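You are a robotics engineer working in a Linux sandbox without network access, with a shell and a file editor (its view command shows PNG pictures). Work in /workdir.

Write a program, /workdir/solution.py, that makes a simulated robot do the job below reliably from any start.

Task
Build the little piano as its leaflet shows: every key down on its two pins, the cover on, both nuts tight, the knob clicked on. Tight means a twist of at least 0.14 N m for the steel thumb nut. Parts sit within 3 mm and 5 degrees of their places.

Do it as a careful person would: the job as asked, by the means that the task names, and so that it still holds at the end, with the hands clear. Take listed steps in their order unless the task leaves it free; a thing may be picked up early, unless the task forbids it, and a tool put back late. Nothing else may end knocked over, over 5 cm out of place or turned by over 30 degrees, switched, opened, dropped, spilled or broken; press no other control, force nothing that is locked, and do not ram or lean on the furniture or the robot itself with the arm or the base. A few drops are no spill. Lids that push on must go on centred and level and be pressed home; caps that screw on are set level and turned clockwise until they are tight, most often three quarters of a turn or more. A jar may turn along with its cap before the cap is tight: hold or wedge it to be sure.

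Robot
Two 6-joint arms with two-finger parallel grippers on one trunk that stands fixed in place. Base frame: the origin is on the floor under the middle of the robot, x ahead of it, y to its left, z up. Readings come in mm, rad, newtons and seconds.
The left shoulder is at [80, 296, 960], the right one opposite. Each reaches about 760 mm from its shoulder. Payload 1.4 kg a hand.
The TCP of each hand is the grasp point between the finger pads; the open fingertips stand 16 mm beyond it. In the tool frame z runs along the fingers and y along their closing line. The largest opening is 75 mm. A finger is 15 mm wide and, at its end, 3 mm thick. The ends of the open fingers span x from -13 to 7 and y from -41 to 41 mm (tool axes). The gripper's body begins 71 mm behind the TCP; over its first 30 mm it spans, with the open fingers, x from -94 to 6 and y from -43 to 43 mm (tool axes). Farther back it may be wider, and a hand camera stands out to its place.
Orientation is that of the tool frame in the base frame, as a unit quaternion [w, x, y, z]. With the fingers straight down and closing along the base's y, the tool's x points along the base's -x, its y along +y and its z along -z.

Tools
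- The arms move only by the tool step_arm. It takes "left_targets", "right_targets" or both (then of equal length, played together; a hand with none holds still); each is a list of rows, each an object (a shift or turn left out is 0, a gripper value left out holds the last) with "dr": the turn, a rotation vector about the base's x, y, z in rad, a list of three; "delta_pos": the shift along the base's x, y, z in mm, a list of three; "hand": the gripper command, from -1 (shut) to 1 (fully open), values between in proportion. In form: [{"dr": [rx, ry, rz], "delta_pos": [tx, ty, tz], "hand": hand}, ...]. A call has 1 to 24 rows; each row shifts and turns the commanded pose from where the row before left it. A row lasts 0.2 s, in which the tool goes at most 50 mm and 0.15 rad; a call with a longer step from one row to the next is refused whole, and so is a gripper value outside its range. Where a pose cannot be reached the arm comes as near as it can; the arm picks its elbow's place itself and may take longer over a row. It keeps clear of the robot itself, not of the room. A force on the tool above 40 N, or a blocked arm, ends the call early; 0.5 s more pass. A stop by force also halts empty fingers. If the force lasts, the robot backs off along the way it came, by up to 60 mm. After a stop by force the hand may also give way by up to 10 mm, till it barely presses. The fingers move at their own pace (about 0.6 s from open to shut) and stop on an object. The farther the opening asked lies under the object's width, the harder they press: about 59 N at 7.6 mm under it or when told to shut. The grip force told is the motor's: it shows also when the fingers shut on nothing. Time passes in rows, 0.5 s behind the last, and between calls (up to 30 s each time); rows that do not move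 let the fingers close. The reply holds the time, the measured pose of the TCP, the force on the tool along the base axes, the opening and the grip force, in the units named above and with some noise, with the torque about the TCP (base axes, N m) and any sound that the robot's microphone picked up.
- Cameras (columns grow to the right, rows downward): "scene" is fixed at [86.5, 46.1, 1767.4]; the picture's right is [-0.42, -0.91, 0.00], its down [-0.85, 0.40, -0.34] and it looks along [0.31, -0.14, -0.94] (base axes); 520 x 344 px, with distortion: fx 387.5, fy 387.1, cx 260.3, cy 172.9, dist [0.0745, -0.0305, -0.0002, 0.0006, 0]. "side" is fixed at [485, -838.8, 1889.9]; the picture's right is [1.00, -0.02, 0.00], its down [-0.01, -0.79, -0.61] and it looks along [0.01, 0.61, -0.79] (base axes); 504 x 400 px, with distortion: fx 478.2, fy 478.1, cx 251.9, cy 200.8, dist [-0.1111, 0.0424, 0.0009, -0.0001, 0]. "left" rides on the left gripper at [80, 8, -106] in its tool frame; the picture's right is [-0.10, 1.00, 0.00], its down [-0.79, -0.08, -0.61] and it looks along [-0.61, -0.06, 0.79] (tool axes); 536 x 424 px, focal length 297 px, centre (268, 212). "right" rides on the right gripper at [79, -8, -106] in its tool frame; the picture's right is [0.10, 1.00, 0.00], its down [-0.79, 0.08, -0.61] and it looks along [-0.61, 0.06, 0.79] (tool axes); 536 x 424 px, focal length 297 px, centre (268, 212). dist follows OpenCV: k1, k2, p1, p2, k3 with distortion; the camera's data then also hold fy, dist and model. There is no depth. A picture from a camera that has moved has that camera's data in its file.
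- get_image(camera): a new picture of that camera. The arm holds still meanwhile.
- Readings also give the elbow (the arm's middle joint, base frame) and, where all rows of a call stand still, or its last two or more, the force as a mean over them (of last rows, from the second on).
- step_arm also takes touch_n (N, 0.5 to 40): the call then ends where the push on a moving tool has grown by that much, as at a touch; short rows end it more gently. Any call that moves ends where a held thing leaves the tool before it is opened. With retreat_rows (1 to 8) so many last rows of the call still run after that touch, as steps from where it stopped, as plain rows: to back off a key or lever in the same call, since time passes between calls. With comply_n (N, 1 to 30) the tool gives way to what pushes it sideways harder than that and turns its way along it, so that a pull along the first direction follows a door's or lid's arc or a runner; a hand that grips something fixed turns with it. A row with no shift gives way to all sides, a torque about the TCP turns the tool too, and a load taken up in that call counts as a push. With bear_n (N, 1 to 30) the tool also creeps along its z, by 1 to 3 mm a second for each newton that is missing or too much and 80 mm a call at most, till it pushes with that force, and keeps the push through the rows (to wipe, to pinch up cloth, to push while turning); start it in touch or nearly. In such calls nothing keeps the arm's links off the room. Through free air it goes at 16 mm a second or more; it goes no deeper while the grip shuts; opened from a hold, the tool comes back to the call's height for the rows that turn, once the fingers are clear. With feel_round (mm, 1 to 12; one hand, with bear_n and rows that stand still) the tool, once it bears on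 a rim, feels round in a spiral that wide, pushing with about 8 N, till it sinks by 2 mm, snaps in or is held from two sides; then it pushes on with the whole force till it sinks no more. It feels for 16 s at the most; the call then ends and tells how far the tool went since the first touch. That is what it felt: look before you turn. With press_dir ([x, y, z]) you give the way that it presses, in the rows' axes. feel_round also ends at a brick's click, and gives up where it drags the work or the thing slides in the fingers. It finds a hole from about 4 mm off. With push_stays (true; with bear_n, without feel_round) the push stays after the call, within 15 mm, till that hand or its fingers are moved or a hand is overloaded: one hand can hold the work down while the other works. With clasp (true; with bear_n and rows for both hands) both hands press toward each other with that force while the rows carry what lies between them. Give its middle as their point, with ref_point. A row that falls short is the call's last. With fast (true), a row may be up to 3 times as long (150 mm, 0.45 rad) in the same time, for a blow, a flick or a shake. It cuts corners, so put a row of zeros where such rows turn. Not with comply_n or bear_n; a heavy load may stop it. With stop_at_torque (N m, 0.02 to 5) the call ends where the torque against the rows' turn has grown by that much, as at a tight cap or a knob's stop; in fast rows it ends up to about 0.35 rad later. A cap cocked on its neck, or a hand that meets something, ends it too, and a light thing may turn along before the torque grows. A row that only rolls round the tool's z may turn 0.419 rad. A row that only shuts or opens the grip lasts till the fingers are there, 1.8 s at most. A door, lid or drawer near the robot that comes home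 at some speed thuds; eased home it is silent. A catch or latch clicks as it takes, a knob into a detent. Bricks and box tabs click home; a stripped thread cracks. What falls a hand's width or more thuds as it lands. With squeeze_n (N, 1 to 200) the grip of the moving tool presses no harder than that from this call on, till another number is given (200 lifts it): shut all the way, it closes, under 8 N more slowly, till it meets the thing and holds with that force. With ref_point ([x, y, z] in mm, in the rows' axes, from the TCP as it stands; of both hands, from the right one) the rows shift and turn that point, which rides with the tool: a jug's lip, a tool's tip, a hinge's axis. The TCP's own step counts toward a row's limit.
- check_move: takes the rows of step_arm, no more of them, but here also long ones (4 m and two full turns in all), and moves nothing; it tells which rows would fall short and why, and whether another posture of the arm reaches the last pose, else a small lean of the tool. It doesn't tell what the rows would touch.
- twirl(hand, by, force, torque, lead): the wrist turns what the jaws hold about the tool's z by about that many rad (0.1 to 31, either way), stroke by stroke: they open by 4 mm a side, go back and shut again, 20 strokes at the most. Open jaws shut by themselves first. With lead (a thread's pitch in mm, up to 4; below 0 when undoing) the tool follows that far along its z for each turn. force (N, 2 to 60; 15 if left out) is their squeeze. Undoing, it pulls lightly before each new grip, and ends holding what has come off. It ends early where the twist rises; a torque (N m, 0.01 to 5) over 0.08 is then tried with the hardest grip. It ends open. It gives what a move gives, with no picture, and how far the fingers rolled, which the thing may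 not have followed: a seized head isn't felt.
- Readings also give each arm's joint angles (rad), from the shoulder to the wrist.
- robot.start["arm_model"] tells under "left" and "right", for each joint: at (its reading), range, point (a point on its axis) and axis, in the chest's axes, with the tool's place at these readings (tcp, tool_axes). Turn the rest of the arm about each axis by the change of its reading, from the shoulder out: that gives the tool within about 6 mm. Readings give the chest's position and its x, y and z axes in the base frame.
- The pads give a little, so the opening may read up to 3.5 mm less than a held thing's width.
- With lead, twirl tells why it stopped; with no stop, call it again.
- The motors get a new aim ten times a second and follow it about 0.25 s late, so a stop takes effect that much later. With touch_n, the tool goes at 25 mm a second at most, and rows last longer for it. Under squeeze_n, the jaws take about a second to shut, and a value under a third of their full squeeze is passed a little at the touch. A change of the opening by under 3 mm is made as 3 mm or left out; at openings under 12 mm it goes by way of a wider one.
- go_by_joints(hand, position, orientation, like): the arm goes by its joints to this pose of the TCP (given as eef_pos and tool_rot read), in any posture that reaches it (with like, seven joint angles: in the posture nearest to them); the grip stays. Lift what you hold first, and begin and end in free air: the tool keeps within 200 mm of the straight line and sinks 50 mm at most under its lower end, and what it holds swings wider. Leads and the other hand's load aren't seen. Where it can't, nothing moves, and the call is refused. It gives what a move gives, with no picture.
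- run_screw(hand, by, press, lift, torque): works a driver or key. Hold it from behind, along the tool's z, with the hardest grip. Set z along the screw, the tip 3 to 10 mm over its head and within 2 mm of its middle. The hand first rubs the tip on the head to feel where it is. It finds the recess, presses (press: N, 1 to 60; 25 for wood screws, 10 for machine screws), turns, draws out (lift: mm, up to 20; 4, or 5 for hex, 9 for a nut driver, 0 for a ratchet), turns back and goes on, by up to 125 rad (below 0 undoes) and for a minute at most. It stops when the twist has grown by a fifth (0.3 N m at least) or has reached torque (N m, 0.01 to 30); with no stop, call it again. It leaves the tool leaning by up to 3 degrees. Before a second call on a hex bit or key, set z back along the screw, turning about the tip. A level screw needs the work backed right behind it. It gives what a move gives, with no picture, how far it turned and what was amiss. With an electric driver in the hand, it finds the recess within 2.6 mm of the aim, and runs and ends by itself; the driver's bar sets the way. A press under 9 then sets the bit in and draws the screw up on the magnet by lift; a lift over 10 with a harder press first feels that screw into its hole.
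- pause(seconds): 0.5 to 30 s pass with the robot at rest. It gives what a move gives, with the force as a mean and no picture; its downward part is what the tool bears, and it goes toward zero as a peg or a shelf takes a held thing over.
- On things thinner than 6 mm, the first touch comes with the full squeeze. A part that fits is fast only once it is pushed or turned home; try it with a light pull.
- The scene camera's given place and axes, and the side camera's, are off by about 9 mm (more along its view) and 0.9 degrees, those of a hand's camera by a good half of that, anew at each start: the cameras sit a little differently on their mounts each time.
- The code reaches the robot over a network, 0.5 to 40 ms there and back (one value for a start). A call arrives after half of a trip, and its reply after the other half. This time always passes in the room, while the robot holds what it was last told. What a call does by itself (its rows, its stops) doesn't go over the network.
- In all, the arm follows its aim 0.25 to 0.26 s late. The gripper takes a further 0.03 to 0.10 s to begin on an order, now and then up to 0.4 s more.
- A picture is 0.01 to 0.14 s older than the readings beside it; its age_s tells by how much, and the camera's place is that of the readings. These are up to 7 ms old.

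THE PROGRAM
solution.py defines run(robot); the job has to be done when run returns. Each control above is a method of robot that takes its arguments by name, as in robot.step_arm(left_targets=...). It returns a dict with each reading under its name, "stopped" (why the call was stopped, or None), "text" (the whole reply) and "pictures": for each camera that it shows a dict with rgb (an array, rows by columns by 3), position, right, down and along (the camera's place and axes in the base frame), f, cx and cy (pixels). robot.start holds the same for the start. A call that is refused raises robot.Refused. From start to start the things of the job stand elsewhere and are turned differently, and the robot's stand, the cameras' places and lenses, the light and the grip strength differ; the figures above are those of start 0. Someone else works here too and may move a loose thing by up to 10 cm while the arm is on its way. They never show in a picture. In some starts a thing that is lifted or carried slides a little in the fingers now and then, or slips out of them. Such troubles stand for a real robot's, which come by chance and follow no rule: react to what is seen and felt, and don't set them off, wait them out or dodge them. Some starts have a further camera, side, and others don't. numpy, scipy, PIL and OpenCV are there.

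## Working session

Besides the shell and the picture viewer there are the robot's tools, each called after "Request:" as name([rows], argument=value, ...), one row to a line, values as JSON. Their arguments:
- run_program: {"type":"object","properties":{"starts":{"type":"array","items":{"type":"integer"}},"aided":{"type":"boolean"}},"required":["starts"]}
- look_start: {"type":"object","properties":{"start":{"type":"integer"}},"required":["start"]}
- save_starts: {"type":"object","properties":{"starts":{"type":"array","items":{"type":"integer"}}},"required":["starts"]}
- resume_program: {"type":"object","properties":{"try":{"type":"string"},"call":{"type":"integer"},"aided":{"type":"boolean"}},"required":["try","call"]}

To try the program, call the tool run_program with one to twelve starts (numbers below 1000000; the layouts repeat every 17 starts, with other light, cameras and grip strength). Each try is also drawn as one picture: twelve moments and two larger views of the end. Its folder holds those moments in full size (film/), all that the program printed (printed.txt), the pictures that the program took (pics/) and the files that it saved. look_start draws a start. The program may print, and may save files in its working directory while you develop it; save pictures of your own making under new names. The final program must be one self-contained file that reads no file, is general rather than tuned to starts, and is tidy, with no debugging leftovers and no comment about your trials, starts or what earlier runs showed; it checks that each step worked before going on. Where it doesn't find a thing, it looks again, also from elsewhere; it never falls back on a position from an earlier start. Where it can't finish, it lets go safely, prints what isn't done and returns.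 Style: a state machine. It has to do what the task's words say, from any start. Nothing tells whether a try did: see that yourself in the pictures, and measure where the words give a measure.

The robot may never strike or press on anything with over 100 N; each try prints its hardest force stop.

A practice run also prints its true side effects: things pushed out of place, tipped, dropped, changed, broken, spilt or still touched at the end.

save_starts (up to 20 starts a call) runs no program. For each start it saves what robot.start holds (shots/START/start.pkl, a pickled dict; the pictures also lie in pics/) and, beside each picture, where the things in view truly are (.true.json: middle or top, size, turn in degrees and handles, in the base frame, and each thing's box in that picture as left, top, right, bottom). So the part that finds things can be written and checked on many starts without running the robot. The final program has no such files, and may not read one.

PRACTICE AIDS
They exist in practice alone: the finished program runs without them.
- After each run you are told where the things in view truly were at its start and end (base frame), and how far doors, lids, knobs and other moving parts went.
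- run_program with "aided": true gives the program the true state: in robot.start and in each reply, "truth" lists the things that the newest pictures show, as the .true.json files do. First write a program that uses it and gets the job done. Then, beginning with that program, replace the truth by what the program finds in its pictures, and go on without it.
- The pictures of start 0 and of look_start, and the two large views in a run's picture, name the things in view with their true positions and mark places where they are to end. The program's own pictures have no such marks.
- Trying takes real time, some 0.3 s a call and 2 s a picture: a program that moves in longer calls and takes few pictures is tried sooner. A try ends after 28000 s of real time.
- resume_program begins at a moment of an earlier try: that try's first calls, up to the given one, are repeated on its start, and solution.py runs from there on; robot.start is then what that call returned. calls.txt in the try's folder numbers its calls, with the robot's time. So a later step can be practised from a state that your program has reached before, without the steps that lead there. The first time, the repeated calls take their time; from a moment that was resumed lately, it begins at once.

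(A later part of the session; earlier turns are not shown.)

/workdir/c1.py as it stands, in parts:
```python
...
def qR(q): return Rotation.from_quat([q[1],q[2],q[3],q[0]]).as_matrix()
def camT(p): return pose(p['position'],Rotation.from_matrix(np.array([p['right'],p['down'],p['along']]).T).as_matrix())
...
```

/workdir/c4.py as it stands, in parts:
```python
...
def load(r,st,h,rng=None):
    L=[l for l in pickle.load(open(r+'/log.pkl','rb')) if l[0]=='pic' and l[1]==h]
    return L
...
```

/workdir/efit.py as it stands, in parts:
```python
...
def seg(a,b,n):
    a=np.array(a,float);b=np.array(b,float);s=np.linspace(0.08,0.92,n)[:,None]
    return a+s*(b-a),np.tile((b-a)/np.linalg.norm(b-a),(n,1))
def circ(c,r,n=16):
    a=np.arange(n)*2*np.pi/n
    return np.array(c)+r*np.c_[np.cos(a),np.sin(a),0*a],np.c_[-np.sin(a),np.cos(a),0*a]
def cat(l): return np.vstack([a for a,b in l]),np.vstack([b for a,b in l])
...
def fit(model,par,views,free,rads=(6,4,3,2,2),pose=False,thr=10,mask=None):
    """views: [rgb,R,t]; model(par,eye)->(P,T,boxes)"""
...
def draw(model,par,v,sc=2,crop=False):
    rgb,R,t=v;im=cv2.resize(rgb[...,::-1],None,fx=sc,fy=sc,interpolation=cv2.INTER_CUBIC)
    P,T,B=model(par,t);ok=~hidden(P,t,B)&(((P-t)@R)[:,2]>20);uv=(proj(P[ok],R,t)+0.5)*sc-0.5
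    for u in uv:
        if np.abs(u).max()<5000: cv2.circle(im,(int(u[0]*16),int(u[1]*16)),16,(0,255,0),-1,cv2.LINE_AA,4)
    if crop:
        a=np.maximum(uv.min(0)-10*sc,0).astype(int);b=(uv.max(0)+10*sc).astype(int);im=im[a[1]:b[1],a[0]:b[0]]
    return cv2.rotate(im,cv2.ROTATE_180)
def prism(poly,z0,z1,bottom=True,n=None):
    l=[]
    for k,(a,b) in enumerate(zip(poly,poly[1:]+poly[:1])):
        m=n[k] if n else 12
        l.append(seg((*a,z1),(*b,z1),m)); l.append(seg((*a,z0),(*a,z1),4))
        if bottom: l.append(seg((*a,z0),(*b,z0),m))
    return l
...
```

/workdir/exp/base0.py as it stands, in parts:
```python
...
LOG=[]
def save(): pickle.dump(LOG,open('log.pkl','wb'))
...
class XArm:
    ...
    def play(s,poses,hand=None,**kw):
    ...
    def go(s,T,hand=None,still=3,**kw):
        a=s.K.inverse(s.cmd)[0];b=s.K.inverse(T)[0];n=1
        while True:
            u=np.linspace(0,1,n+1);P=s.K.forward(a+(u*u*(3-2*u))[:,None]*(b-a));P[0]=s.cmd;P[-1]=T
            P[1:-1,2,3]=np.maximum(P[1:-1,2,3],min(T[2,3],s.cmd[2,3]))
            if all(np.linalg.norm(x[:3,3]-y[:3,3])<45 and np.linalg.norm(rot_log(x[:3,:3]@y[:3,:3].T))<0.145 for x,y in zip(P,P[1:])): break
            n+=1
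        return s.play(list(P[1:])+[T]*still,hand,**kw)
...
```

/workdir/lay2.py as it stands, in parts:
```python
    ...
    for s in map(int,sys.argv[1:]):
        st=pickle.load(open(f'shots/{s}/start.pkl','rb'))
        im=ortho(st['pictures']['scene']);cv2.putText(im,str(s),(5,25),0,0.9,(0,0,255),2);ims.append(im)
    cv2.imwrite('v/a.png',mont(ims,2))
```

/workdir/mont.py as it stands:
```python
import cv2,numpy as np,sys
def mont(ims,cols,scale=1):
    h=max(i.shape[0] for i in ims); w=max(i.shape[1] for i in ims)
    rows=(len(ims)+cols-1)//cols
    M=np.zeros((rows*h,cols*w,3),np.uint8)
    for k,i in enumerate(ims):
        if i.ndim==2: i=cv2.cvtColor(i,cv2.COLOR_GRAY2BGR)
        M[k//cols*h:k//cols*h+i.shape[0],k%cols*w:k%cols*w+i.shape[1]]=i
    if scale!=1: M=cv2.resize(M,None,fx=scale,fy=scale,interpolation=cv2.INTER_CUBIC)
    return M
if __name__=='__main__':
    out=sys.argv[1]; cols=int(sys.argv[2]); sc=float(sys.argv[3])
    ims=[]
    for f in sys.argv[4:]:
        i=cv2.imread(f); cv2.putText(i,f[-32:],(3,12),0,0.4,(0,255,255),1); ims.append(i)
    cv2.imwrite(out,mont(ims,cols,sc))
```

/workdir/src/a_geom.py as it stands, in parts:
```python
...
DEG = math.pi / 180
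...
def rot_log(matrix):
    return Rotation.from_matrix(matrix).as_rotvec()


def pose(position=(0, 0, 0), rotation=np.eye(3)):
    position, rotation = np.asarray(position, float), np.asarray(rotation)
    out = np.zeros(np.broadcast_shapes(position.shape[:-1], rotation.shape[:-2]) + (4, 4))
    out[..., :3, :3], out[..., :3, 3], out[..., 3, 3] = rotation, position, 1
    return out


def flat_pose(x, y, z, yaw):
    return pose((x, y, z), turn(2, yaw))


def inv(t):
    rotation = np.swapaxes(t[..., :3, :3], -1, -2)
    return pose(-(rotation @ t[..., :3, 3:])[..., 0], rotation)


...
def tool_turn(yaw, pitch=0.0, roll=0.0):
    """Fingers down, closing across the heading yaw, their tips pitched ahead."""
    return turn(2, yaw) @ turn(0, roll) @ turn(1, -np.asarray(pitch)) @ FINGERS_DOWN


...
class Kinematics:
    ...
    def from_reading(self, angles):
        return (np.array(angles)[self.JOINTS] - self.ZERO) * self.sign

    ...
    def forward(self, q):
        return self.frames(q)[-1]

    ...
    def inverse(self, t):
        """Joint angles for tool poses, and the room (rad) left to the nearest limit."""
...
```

View /workdir/v/a.png

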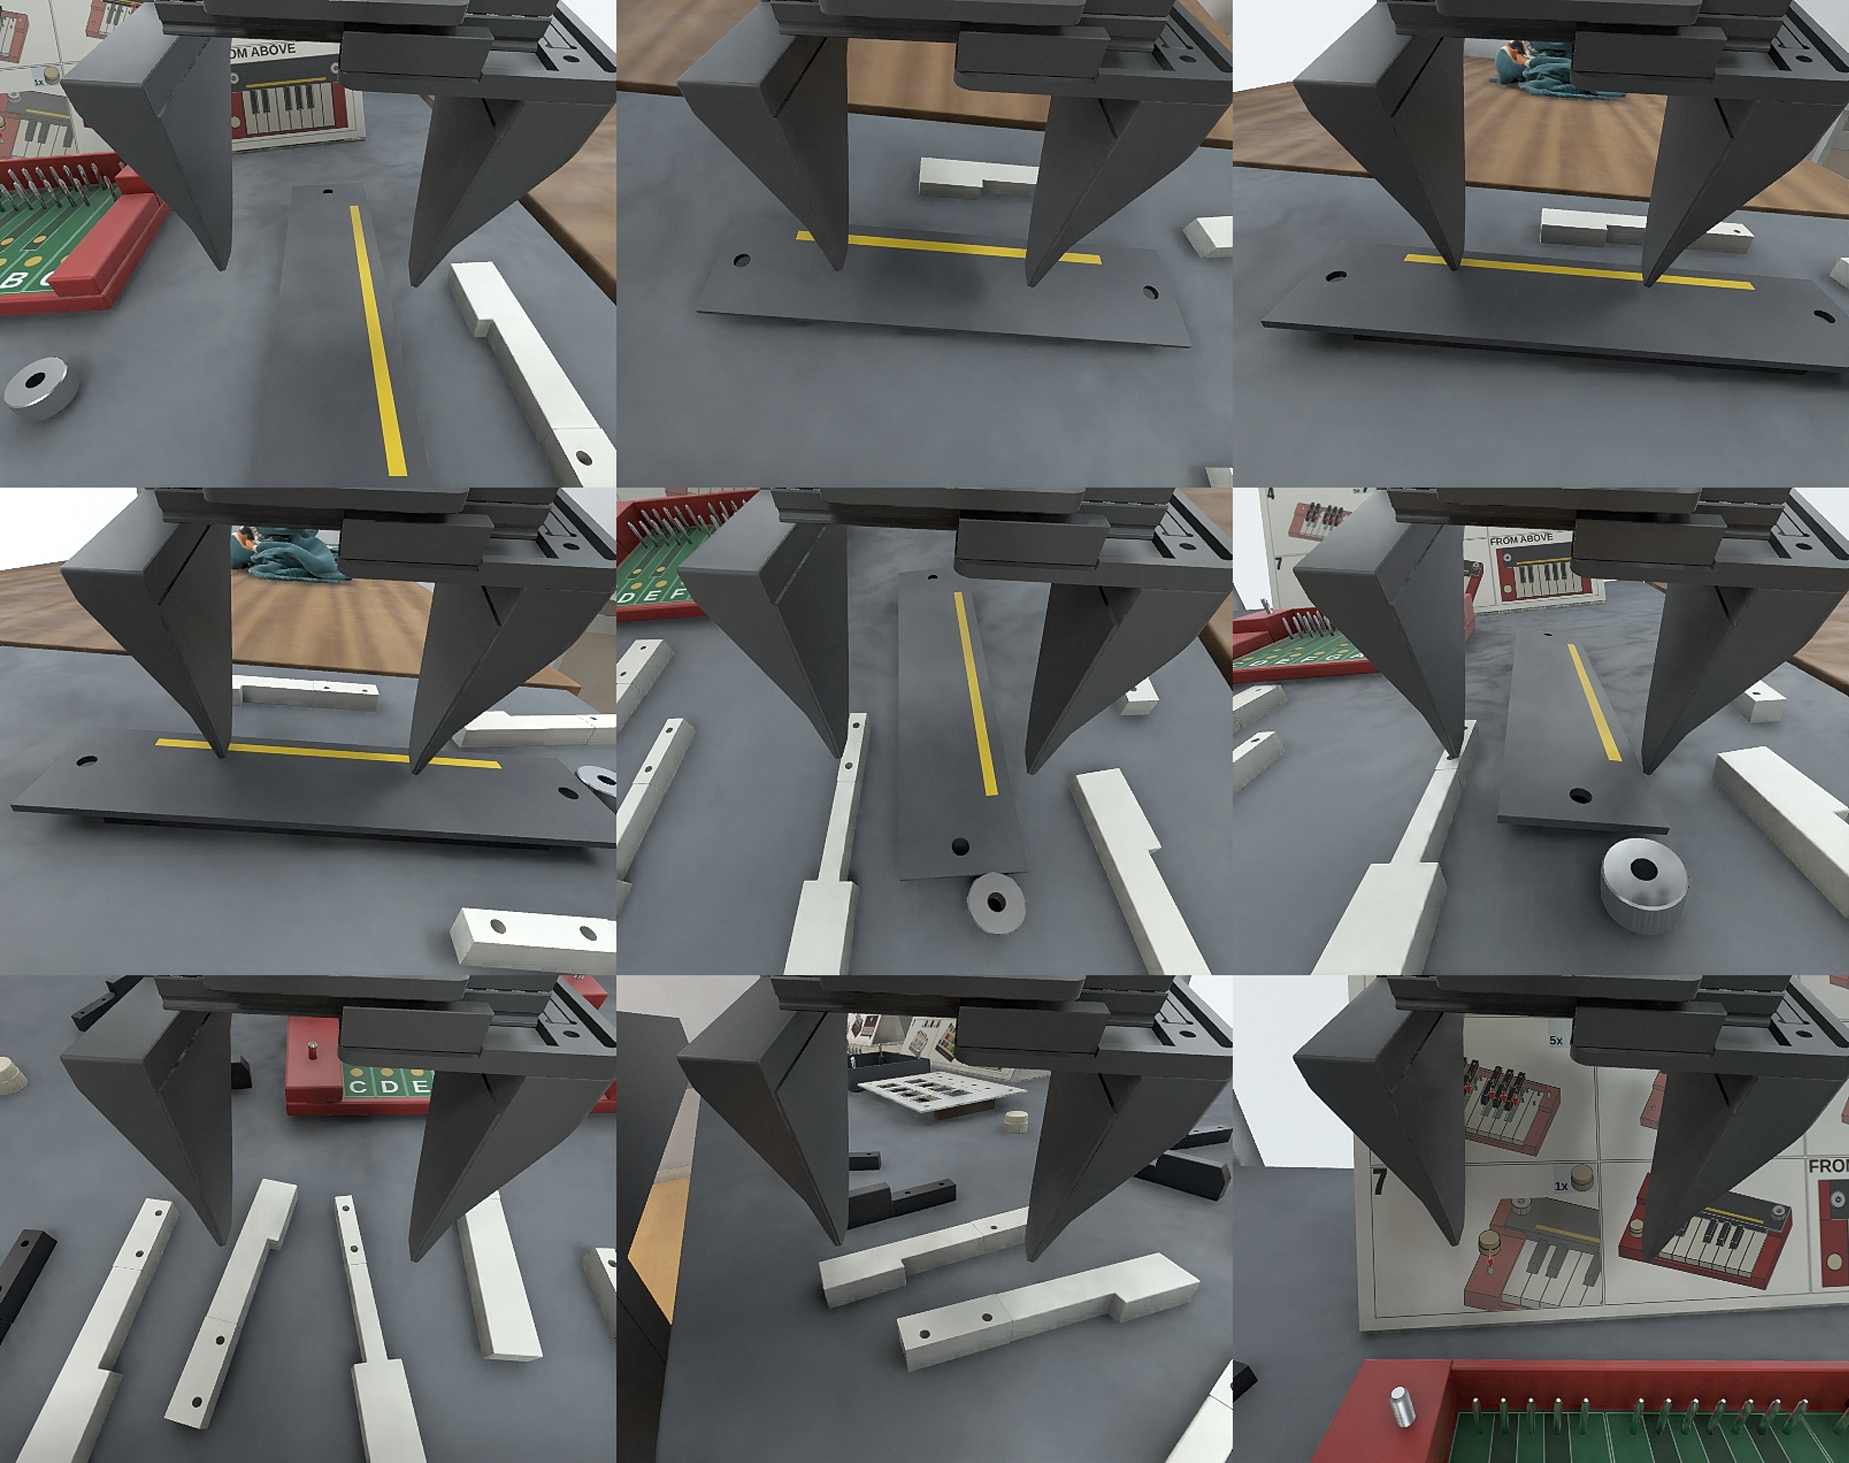

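```bash
cd /workdir && cat > s4.py <<'E'
import sys;sys.path.insert(0,'src')
from efit import *
from a_geom import flat_pose,inv,DEG,pose
V=pickle.load(open('V16.pkl','rb'))
def views(T,ks): 
    return [[V[k][0],(inv(T)@V[k][1])[:3,:3],(inv(T)@V[k][1])[:3,3]] for k in ks]
def white(p,eye):
    w,l,h=p['w'],p['l'],p['h'];a,b,yn=p['a'],p['b'],p['yn']
    poly=[(-w,-l),(w,-l)]+([(w,yn),(b,yn),(b,l)] if p['R'] else [(w,l)])+([(a,l),(a,yn),(-w,yn)] if p['L'] else [(-w,l)])
    P,T=cat(prism(poly,0,h)+[circ((p['hx'],p['h1'],h),p['hr']),circ((p['hx'],p['h2'],h),p['hr'])])
    return P,T,[((-w,-l,0),(w,yn,h)),((a if p['L'] else -w,-l,0),(b if p['R'] else w,l,h))]
def black(p,eye):
    w,l,h,H,yn,wt,yb,zb=[p[k] for k in'w l h H yn wt yb zb'.split()]
    L=[]
    for s in(-1,1):
        L+=[seg((s*w,-l,0),(s*w,l,0),16),seg((s*w,yn,h),(s*w,l,h),10),seg((s*wt,yb,H),(s*wt,yn,H),10),seg((s*w,-l,0),(s*w,-l,zb),4),seg((s*w,-l,zb),(s*wt,yb,H),4),seg((s*w,l,0),(s*w,l,h),4),seg((s*w,yn,h),(s*wt,yn,H),4)]
    L+=[seg((-w,y,z),(w,y,z),5) for y,z in((-l,0),(-l,zb),(l,0),(l,h))]+[seg((-wt,y,H),(wt,y,H),5) for y in(yb,yn)]
    P,T=cat(L+[circ((0,p['h1'],h),p['hr']),circ((0,p['h2'],h),p['hr'])])
    return P,T,[((-w,-l,0),(w,l,h)),((-wt,yb,0),(wt,yn,H))]
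def cover(p,eye):
    l,w,h,t=p['l'],p['w'],p['h'],p['t']
    P,T=cat(prism([(-l,-w),(l,-w),(l,w),(-l,w)],h-t,h)+prism([(-p['sl'],p['s0']),(p['sl'],p['s0']),(p['sl'],p['s1']),(-p['sl'],p['s1'])],h,h+.01,False)+[circ((s*p['hx'],p['hy'],h),p['hr']) for s in(-1,1)]+prism([(-p['bl'],p['b0']),(p['bl'],p['b0']),(p['bl'],p['b1']),(-p['bl'],p['b1'])],0,h-t))
    return P,T,[((-l,-w,h-t),(l,w,h)),((-p['bl'],p['b0'],0),(p['bl'],p['b1'],h-t))]
ims=[]
if __name__=='__main__':
  W=dict(w=10,l=60,h=12,a=-5,b=5,yn=-23.5,hx=0,h1=28,h2=52,hr=2)
  for c,yaw,L,R,ks in(((274,-190),-98,0,1,[60,62]),((289,-246),77,1,0,[60,62]),((279,-303),-82,1,1,[60,59]),((250,-525),-90,1,1,[56,57])):
    v=views(flat_pose(*c,740,yaw*DEG),ks);p=dict(W,L=L,R=R)
    p,v=fit(white,p,v,[],pose=True,rads=(10,6,4,3));p,v=fit(white,p,v,['w','h','a','b','yn','hx','h1','h2','hr'],pose=True,rads=(3,2,2,2));ims+=[draw(white,p,x,2.5,True) for x in v[:1]]
  Bk=dict(w=5,l=41.5,h=12,H=21,yn=0,wt=4,yb=-37,zb=12,h1=9.5,h2=33.5,hr=2)
  for c,yaw,ks in(((442,-189),8,[65,64,63]),((519,-168),-105,[65,64])):
    v=views(flat_pose(*c,740,yaw*DEG),ks);p,v=fit(black,Bk,v,[],pose=True,rads=(10,6,4,3),thr=5);p,v=fit(black,p,v,['w','h','H','yn','wt','yb','zb','h1','h2','hr'],pose=True,rads=(4,3,2,2,2),thr=5);ims+=[draw(black,p,x,3,True) for x in v[:2]]
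  cv2.imwrite('v/a.png',mont(ims,4))
E
python s4.py
```

```text
{} med 0.22
{'w': 11.15, 'h': 10.17, 'a': -5.0, 'b': 7.92, 'yn': -24.32, 'hx': 4.38, 'h1': 28.36, 'h2': 52.27, 'hr': 3.8} med 0.074
{} med 0.3
{'w': 9.98, 'h': 15.4, 'a': -5.2, 'b': 5.0, 'yn': -23.08, 'hx': -0.15, 'h1': 31.02, 'h2': 53.0, 'hr': 3.03} med 0.047
{} med 0.387
{'w': 10.18, 'h': 11.77, 'a': -4.3, 'b': 4.27, 'yn': -22.83, 'hx': 0.13, 'h1': 28.31, 'h2': 51.2, 'hr': 2.11} med 0.148
{} med 0.612
{'w': 9.57, 'h': 12.1, 'a': -3.97, 'b': 7.35, 'yn': -22.05, 'hx': 2.78, 'h1': 28.76, 'h2': 52.71, 'hr': 1.48} med 0.126
{} med 0.319
{'w': 5.01, 'h': 11.28, 'H': 19.63, 'yn': -0.12, 'wt': 4.31, 'yb': -40.22, 'zb': 8.57, 'h1': 9.45, 'h2': 38.18, 'hr': 3.18} med 0.121
{} med 0.179
{'w': 3.98, 'h': 11.8, 'H': 18.86, 'yn': -2.68, 'wt': 2.69, 'yb': -38.07, 'zb': 12.45, 'h1': 10.49, 'h2': 33.06, 'hr': 2.1} med 0.056
```

View /workdir/v/a.png

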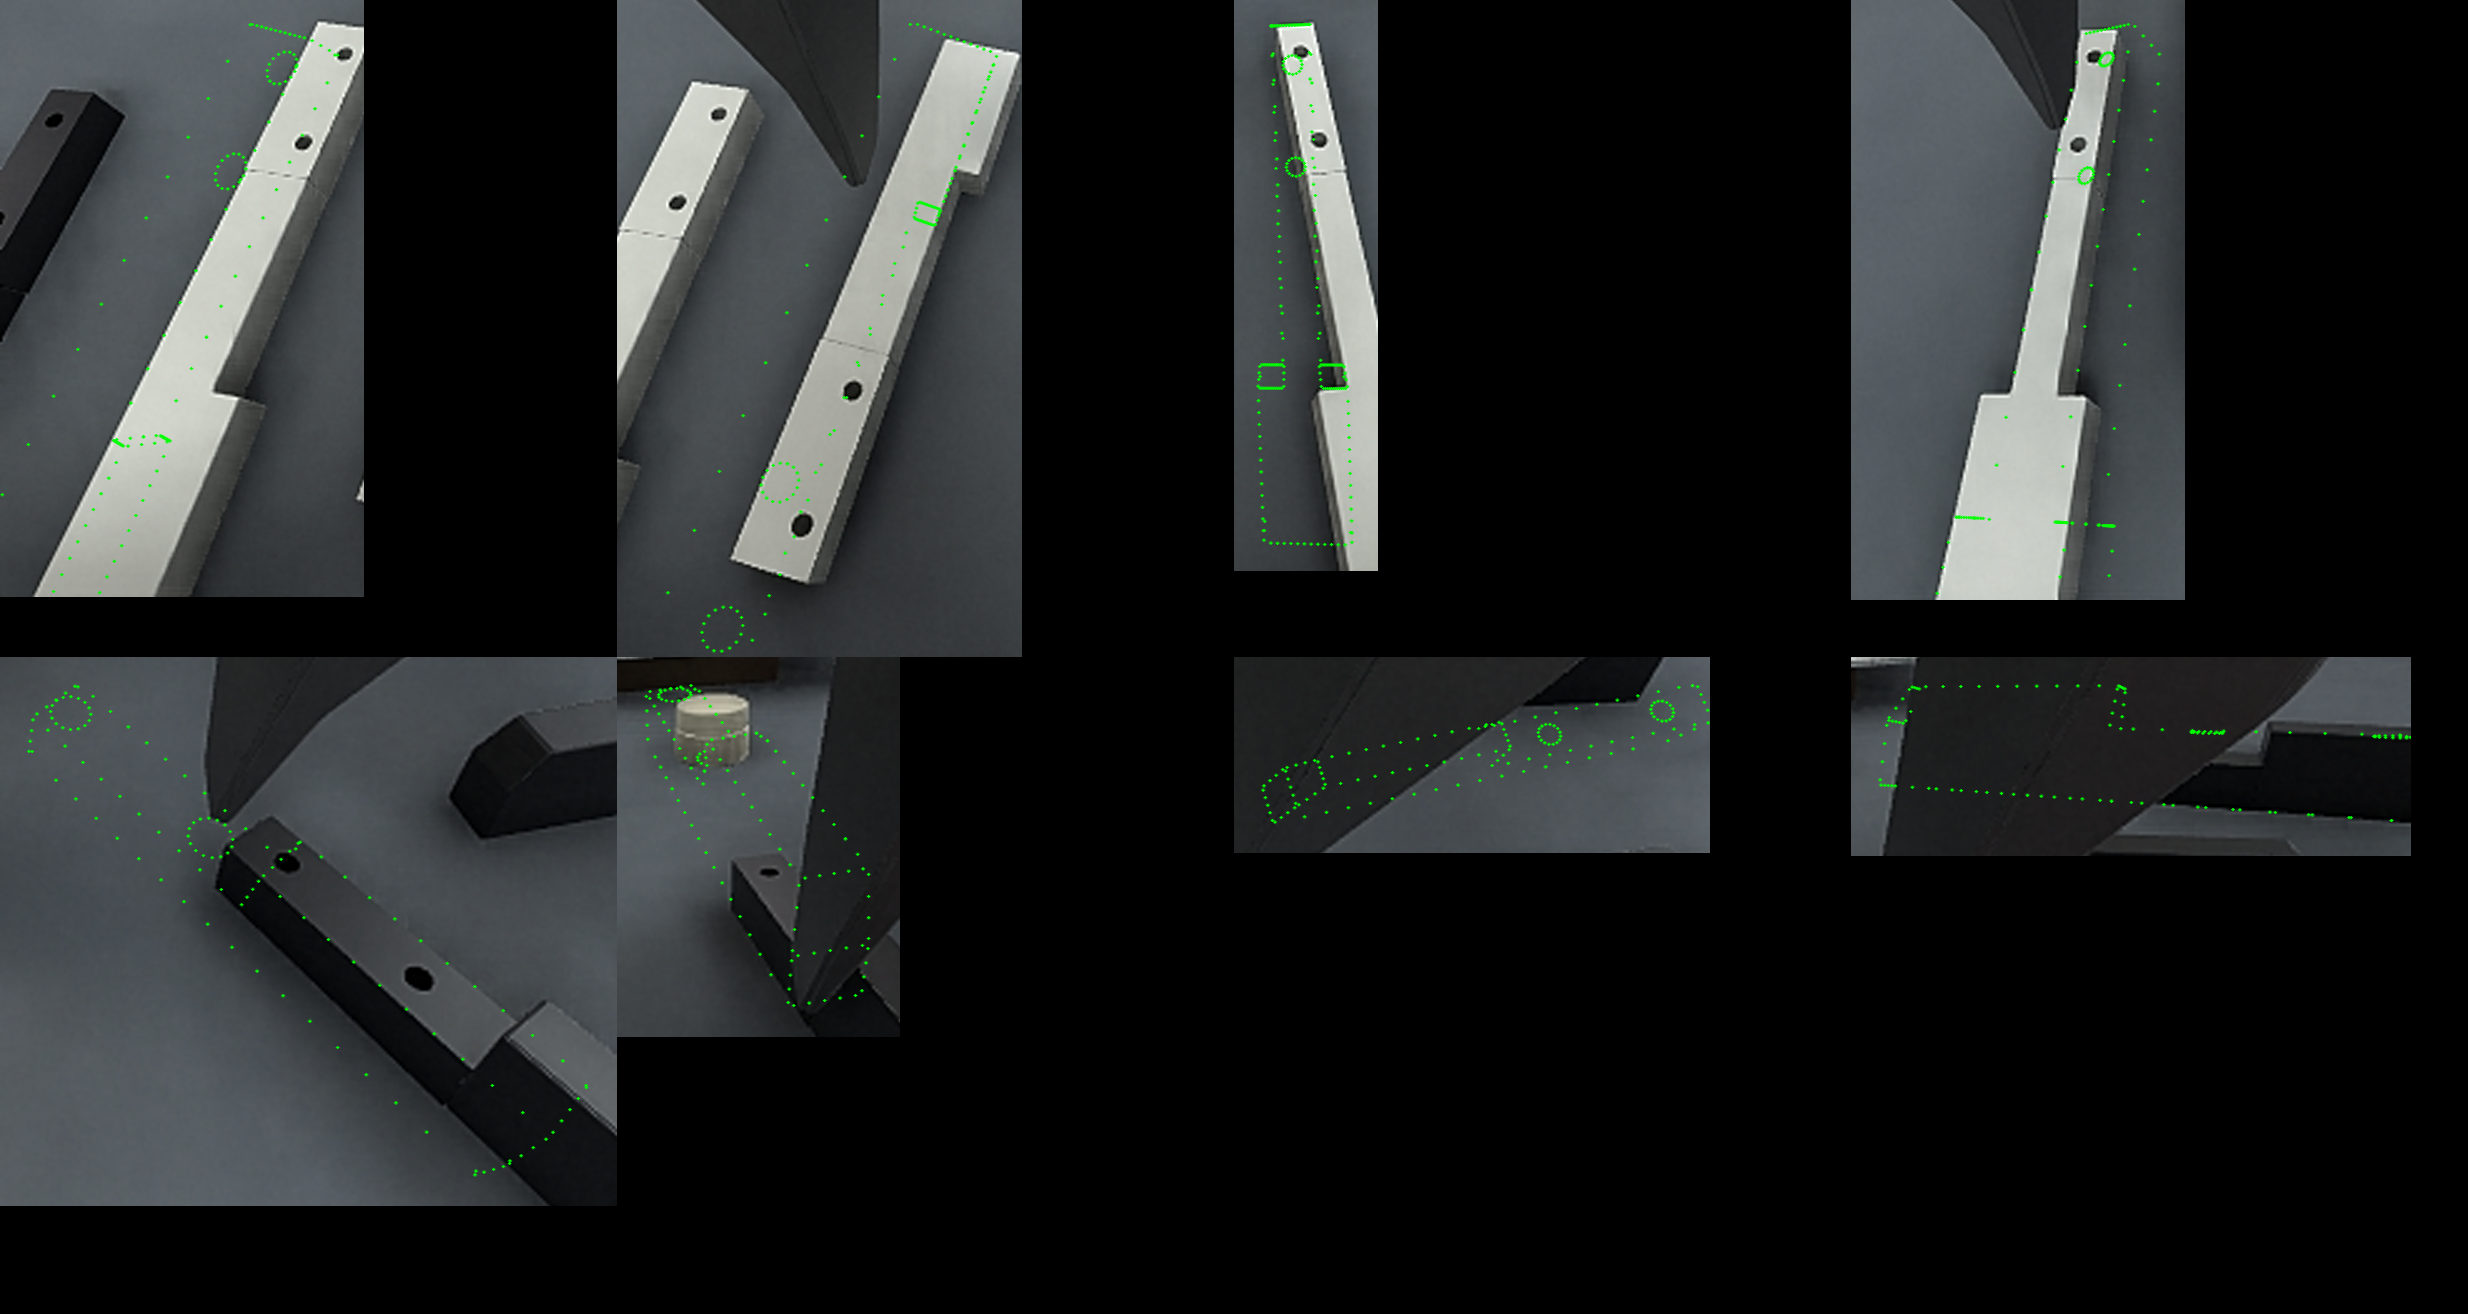

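```bash
cd /workdir && python - <<'E'
import pickle
L=pickle.load(open('runs/005_start1/log.pkl','rb'))
for l in L[3:5]:
    if l[0]=='step': print({k:v for k,v in l[3].items() if k!='text'});print(l[3]['text'])
p=[l for l in L if l[0]=='pic'][0][2];print({k:v for k,v in p.items() if k!='rgb'})
E
cat > exp/steps.py <<'E'
def run(robot):
    LOG.append(('start',{k:v for k,v in robot.start.items()}))
    L=XArm(robot,'left');R=XArm(robot,'right')
    L.go(pose((280,380,950),tool_turn(0.3)))
    R.go(pose((480,-100,850),tool_turn(-0.2,20*DEG)))
    q0=R.K.inverse(R.cmd)[0]
    for j in range(6):
        d=(0.06 if j<3 else 0.2)*DEG
        for k in list(range(0,14))+list(range(14,-14,-1))+list(range(-14,1)):
            q=q0.copy();q[j]+=k*d
            R.play([R.K.forward(q)])
    for k in range(6): R.play([R.cmd]*5)
    save()
E
cat src/a_geom.py exp/base0.py exp/steps.py > solution.py
```

```text
{'stopped': None, 'time_s': 8.2, 'left_eef_pos': [400.2, 60.8, 901.4], 'left_tool_rot': [0.003, 0.001, 1.0, 0.0], 'left_wrist_force': [-1.2, 1.5, 0.5], 'left_mean force': [-1.55, 1.2, -0.23], 'left_wrist_torque': [0.01, -0.01, -0.02], 'left_width': 75.1, 'left_finger_force': 0.1, 'left_joint angles': [0.559, 0.749, 0.0, 1.108, 1.281, 1.573, 0.557], 'left_elbow': [229.2, 194.1, 1153.0], 'right_eef_pos': [400.1, -32.6, 931.1], 'right_tool_rot': [0.18, -0.681, 0.686, 0.181], 'right_wrist_force': [-1.5, -0.5, -0.1], 'right_mean force': [-1.72, -1.29, -0.21], 'right_wrist_torque': [-0.02, 0.02, 0.01], 'right_width': 75.1, 'right_finger_force': 0.1, 'right_joint angles': [0.581, 0.449, 0.0, 1.482, 0.908, 1.145, -0.916], 'right_elbow': [172.1, -225.9, 1198.0], "right joints allow a turn about the tool's z of": [3.142, -1.047], 'chest position': [0.1, -0.1, 960.0], 'chest axes': [[1.0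, 0.0, 0.0], [0.0, 1.0, 0.0], [0.0, 0.0, 1.0]]}
time_s: 8.2
left_eef_pos: [400.2, 60.8, 901.4]
left_tool_rot: [0.003, 0.001, 1.0, 0.0]
left_wrist_force: [-1.2, 1.5, 0.5]
left_mean force: [-1.55, 1.2, -0.23]
left_wrist_torque: [0.01, -0.01, -0.02]
left_width: 75.1
left_finger_force: 0.1
left_joint angles: [0.559, 0.749, 0.0, 1.108, 1.281, 1.573, 0.557]
left_elbow: [229.2, 194.1, 1153.0]
right_eef_pos: [400.1, -32.6, 931.1]
right_tool_rot: [0.18, -0.681, 0.686, 0.181]
right_wrist_force: [-1.5, -0.5, -0.1]
right_mean force: [-1.72, -1.29, -0.21]
right_wrist_torque: [-0.02, 0.02, 0.01]
right_width: 75.1
right_finger_force: 0.1
right_joint angles: [0.581, 0.449, 0.0, 1.482, 0.908, 1.145, -0.916]
right_elbow: [172.1, -225.9, 1198.0]
right joints allow a turn about the tool's z of: [3.142, -1.047]
chest position: [0.1, -0.1, 960.0]
chest axes: [[1.0, 0.0, 0.0], [0.0, 1.0, 0.0], [0.0, 0.0, 1.0]]
{'position': array([ 407.9, -154.6,  985. ]), 'right': array([-0.996 , -0.077 , -0.0454]), 'down': array([-0.0714,  0.3809,  0.9219]), 'along': array([-0.0537,  0.9214, -0.3848]), 'f': 297.2, 'cx': 268.0, 'cy': 212.0, 'age_s': 0.02}
```

Request:
run_program(starts=[1,4])

```text
start 1: the program ran to its end; ended at 265 s after 350 calls; force stops 0; side effects: none; picture: runs/006_start1/film.png
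truly, at the start (base frame, mm): red piano case middle [508.0, -53.0, 766.0], turned -89.0 degrees; white piano key middle [400.0, -234.0, 746.0], turned 98.0 degrees; white piano key middle [362.0, 50.0, 746.0], turned -91.0 degrees; white piano key middle [331.0, -349.0, 746.0], turned -136.0 degrees; white piano key middle [350.0, 142.0, 746.0], turned -93.0 degrees; white piano key middle [361.0, -101.0, 746.0], turned -89.0 degrees; white piano key middle [278.0, -218.0, 746.0], turned -165.0 degrees; white piano key middle [362.0, 100.0, 746.0], turned -88.0 degrees; white piano key middle [358.0, -9.0, 746.0], turned -82.0 degrees; black piano key middle [552.0, 212.0, 750.0], turned -170.0 degrees; black piano key middle [618.0, 152.0, 750.0], turned 175.0 degrees; black piano key middle [464.0, 224.0, 750.0], turned 12.0 degrees; black piano key middle [496.0, 313.0, 750.0], turned 93.0 degrees; black piano key middle [350.0, 213.0, 750.0], turned -25.0 degrees; grey key cover middle [575.0, -310.0, 747.0], turned -54.0 degrees; steel thumb nut middle [273.0, 79.0, 747.0], turned -95.0 degrees
truly, at the end (base frame, mm): red piano case middle [508.0, -53.0, 766.0], turned -89.0 degrees; white piano key middle [400.0, -234.0, 746.0], turned 98.0 degrees; white piano key middle [362.0, 50.0, 746.0], turned -91.0 degrees; white piano key middle [331.0, -349.0, 746.0], turned -136.0 degrees; white piano key middle [350.0, 142.0, 746.0], turned -93.0 degrees; white piano key middle [361.0, -101.0, 746.0], turned -89.0 degrees; white piano key middle [278.0, -218.0, 746.0], turned -165.0 degrees; white piano key middle [362.0, 100.0, 746.0], turned -88.0 degrees; white piano key middle [358.0, -9.0, 746.0], turned -82.0 degrees; black piano key middle [552.0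, 212.0, 750.0], turned -170.0 degrees; black piano key middle [618.0, 152.0, 750.0], turned 175.0 degrees; black piano key middle [464.0, 224.0, 750.0], turned 12.0 degrees; black piano key middle [496.0, 313.0, 750.0], turned 93.0 degrees; black piano key middle [350.0, 213.0, 750.0], turned -25.0 degrees; grey key cover middle [575.0, -310.0, 747.0], turned -54.0 degrees; steel thumb nut middle [273.0, 79.0, 747.0], turned -95.0 degrees

start 4: the program ran to its end; ended at 263 s after 350 calls; force stops 0; side effects: none; picture: runs/006_start4/film.png
truly, at the start (base frame, mm): red piano case middle [519.0, 86.0, 766.0], turned -49.0 degrees; white piano key middle [476.0, -126.0, 746.0], turned -40.0 degrees; white piano key middle [374.0, 8.0, 746.0], turned -45.0 degrees; white piano key middle [661.0, -2.0, 746.0], turned -37.0 degrees; white piano key middle [249.0, 80.0, 746.0], turned -37.0 degrees; white piano key middle [446.0, -59.0, 746.0], turned -51.0 degrees; white piano key middle [557.0, -170.0, 746.0], turned 134.0 degrees; white piano key middle [310.0, 48.0, 746.0], turned -61.0 degrees; white piano key middle [391.0, -38.0, 746.0], turned -47.0 degrees; black piano key middle [393.0, 180.0, 750.0], turned -39.0 degrees; black piano key middle [360.0, 229.0, 750.0], turned -28.0 degrees; black piano key middle [507.0, 294.0, 750.0], turned -61.0 degrees; black piano key middle [350.0, 343.0, 750.0], turned 90.0 degrees; black piano key middle [245.0, 223.0, 750.0], turned -101.0 degrees; grey key cover middle [716.0, -219.0, 747.0], turned 176.0 degrees; steel thumb nut middle [724.0, -38.0, 747.0], turned 152.0 degrees
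truly, at the end (base frame, mm): red piano case middle [519.0, 86.0, 766.0], turned -49.0 degrees; white piano key middle [476.0, -126.0, 746.0], turned -40.0 degrees; white piano key middle [374.0, 8.0, 746.0], turned -45.0 degrees; white piano key middle [661.0, -2.0, 746.0], turned -37.0 degrees; white piano key middle [249.0, 80.0, 746.0], turned -37.0 degrees; white piano key middle [446.0, -59.0, 746.0], turned -51.0 degrees; white piano key middle [557.0, -170.0, 746.0], turned 134.0 degrees; white piano key middle [310.0, 48.0, 746.0], turned -61.0 degrees; white piano key middle [391.0, -38.0, 746.0], turned -47.0 degrees; black piano key middle [393.0, 180.0, 750.0], turned -39.0 degrees; black piano key middle [360.0, 229.0, 750.0], turned -28.0 degrees; black piano key middle [507.0, 294.0, 750.0], turned -61.0 degrees; black piano key middle [350.0, 343.0, 750.0], turned 90.0 degrees; black piano key middle [245.0, 223.0, 750.0], turned -101.0 degrees; grey key cover middle [716.0, -219.0, 747.0], turned 176.0 degrees; steel thumb nut middle [724.0, -38.0, 747.0], turned 152.0 degrees
```

```bash
cd /workdir && python -c "import matplotlib; print(matplotlib.__version__)"; cat > plot.py <<'E'
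import cv2,numpy as np
def plot(series,w=440,h=260,title='',dots=True):
    im=np.full((h,w,3),255,np.uint8);cols=[(0,0,0),(0,0,255),(255,0,0),(0,150,0),(200,0,200),(0,160,220),(150,150,0)]
    S=[(np.arange(len(s)),np.array(s)) if np.ndim(s)==1 else (np.array(s[0]),np.array(s[1])) for s in series]
    x0,x1=min(s[0].min() for s in S),max(s[0].max() for s in S);y0,y1=min(s[1].min() for s in S),max(s[1].max() for s in S)
    for k,(x,y) in enumerate(S):
        p=np.c_[35+(x-x0)/(x1-x0+1e-9)*(w-45),h-18-(y-y0)/(y1-y0+1e-9)*(h-36)].astype(np.int32)
        cv2.polylines(im,[p],False,cols[k%7],1,cv2.LINE_AA)
        if dots:
            for q in p: cv2.circle(im,tuple(map(int,q)),2,cols[k%7],-1)
    for t,p in((f'{y1:.2f}',(0,22)),(f'{y0:.2f}',(0,h-18)),(f'{x0:.2f}',(35,h-4)),(f'{x1:.2f}',(w-45,h-4)),(title,(60,12))): cv2.putText(im,t,p,0,0.38,(0,0,0))
    return im
E
cat > s5.py <<'E'
from c1 import *
from plot import plot
from mont import mont
ims=[]
for r in sys.argv[1:]:
    L=pickle.load(open(r+'/log.pkl','rb'));st=L[0][1];K=Kinematics(st['arm_model']['right'],st['chest position'])
    S=[l for l in L if l[0]=='step' and l[1]=='right'][-342:]
    qc=np.array([K.inverse(l[2])[0] for l in S])/DEG;qr=np.array([K.from_reading(l[3]['right_joint angles']) for l in S])/DEG
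    qi=np.array([K.inverse(pose(l[3]['right_eef_pos'],qR(l[3]['right_tool_rot'])))[0] for l in S])/DEG
    for j in range(6):
        s=np.s_[56*j:56*j+56];ims.append(plot([qc[s,j]-qc[0,j],qr[s,j]-qc[0,j],qi[s,j]-qc[0,j]],title=f'{r} J{j+1}'))
    ims.append(plot(list((qr-qc).T),dots=False));ims.append(plot(list(np.array([np.array(l[3]['right_eef_pos'])-l[2][:3,3] for l in S]).T),dots=False))
cv2.imwrite('v/a.png',mont(ims,4))
E
python s5.py runs/006_start1 runs/006_start4
```

```text
Traceback (most recent call last):
  File "<string>", line 1, in <module>
    import matplotlib; print(matplotlib.__version__)
    ^^^^^^^^^^^^^^^^^
ModuleNotFoundError: No module named 'matplotlib'
```

View /workdir/v/a.png

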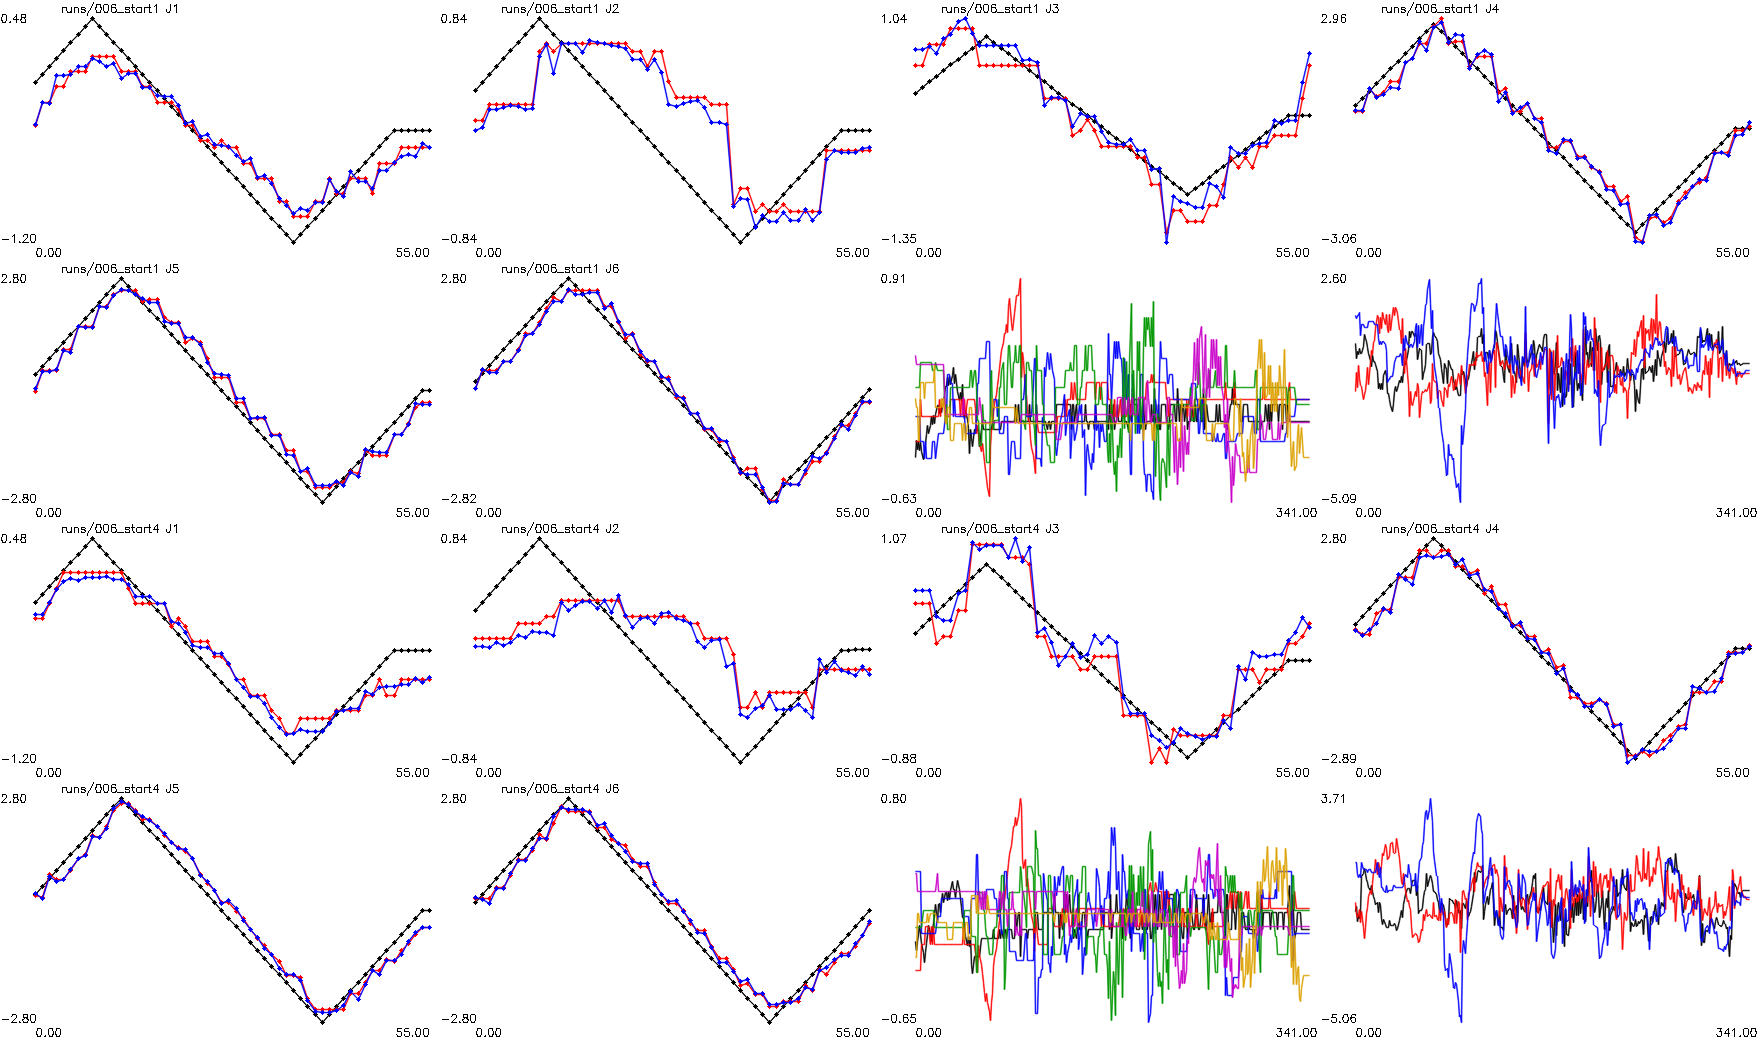

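```bash
cd /workdir && cat > s6.py <<'E'
from c1 import *
from mont import mont
ims=[]
for s in range(17):
    st=pickle.load(open(f'shots/{s}/start.pkl','rb'));o=[]
    for h in('left','right'):
        M=inv(pose(st[h+'_eef_pos'],qR(st[h+'_tool_rot'])))@camT(st['pictures'][h]);o.append(np.r_[M[:3,3],rot_log(M[:3,:3])/DEG,st['pictures'][h]['f']])
    if s<6: print(s,*o)
L=[l for l in pickle.load(open('runs/005_start1/log.pkl','rb')) if l[0]=='pic']
for l in L[-6:]:
    im=cv2.resize((255*(l[2]['rgb'][170:,:,::-1]/255)**0.5).astype(np.uint8),None,fx=1.8,fy=1.8,interpolation=cv2.INTER_CUBIC)
    for x in range(0,536,50): cv2.putText(im,str(x),(int(x*1.8),20),0,0.4,(0,255,255));cv2.line(im,(int(x*1.8),0),(int(x*1.8),9),(0,255,255))
    for y in range(200,424,50): cv2.putText(im,str(y),(10,int((y-170)*1.8)),0,0.4,(0,255,255));cv2.line(im,(0,int((y-170)*1.8)),(9,int((y-170)*1.8)),(0,255,255))
    ims.append(im);print(l[3]['right_width'])
cv2.imwrite('v/a.png',mont(ims,2))
E
python s6.py
```

```text
0 [  80.      7.52 -106.17  -28.43  -31.38   91.71  297.2 ] [  79.17   -8.27 -106.74  -30.44  -27.78   81.04  297.2 ]
1 [  79.98    8.01 -105.8   -28.42  -31.29   91.81  297.2 ] [  78.84   -7.87 -107.16  -30.54  -27.65   81.12  297.2 ]
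2 [  79.19    8.37 -106.25  -28.31  -31.25   91.7   297.2 ] [  79.75   -7.82 -106.81  -30.5   -27.74   81.1   297.2 ]
3 [  79.82    8.6  -105.97  -28.42  -31.43   91.83  297.2 ] [  79.77   -8.23 -106.68  -30.49  -27.66   81.1   297.2 ]
4 [  78.99    7.91 -106.24  -28.35  -31.28   91.77  297.2 ] [  79.7    -7.26 -106.95  -30.55  -27.71   81.11  297.2 ]
5 [  79.43    7.99 -105.88  -28.34  -31.29   91.67  297.2 ] [  79.71   -8.21 -106.62  -30.49  -27.69   80.99  297.2 ]
75.1
56.0
38.0
23.0
11.0
0.0
```

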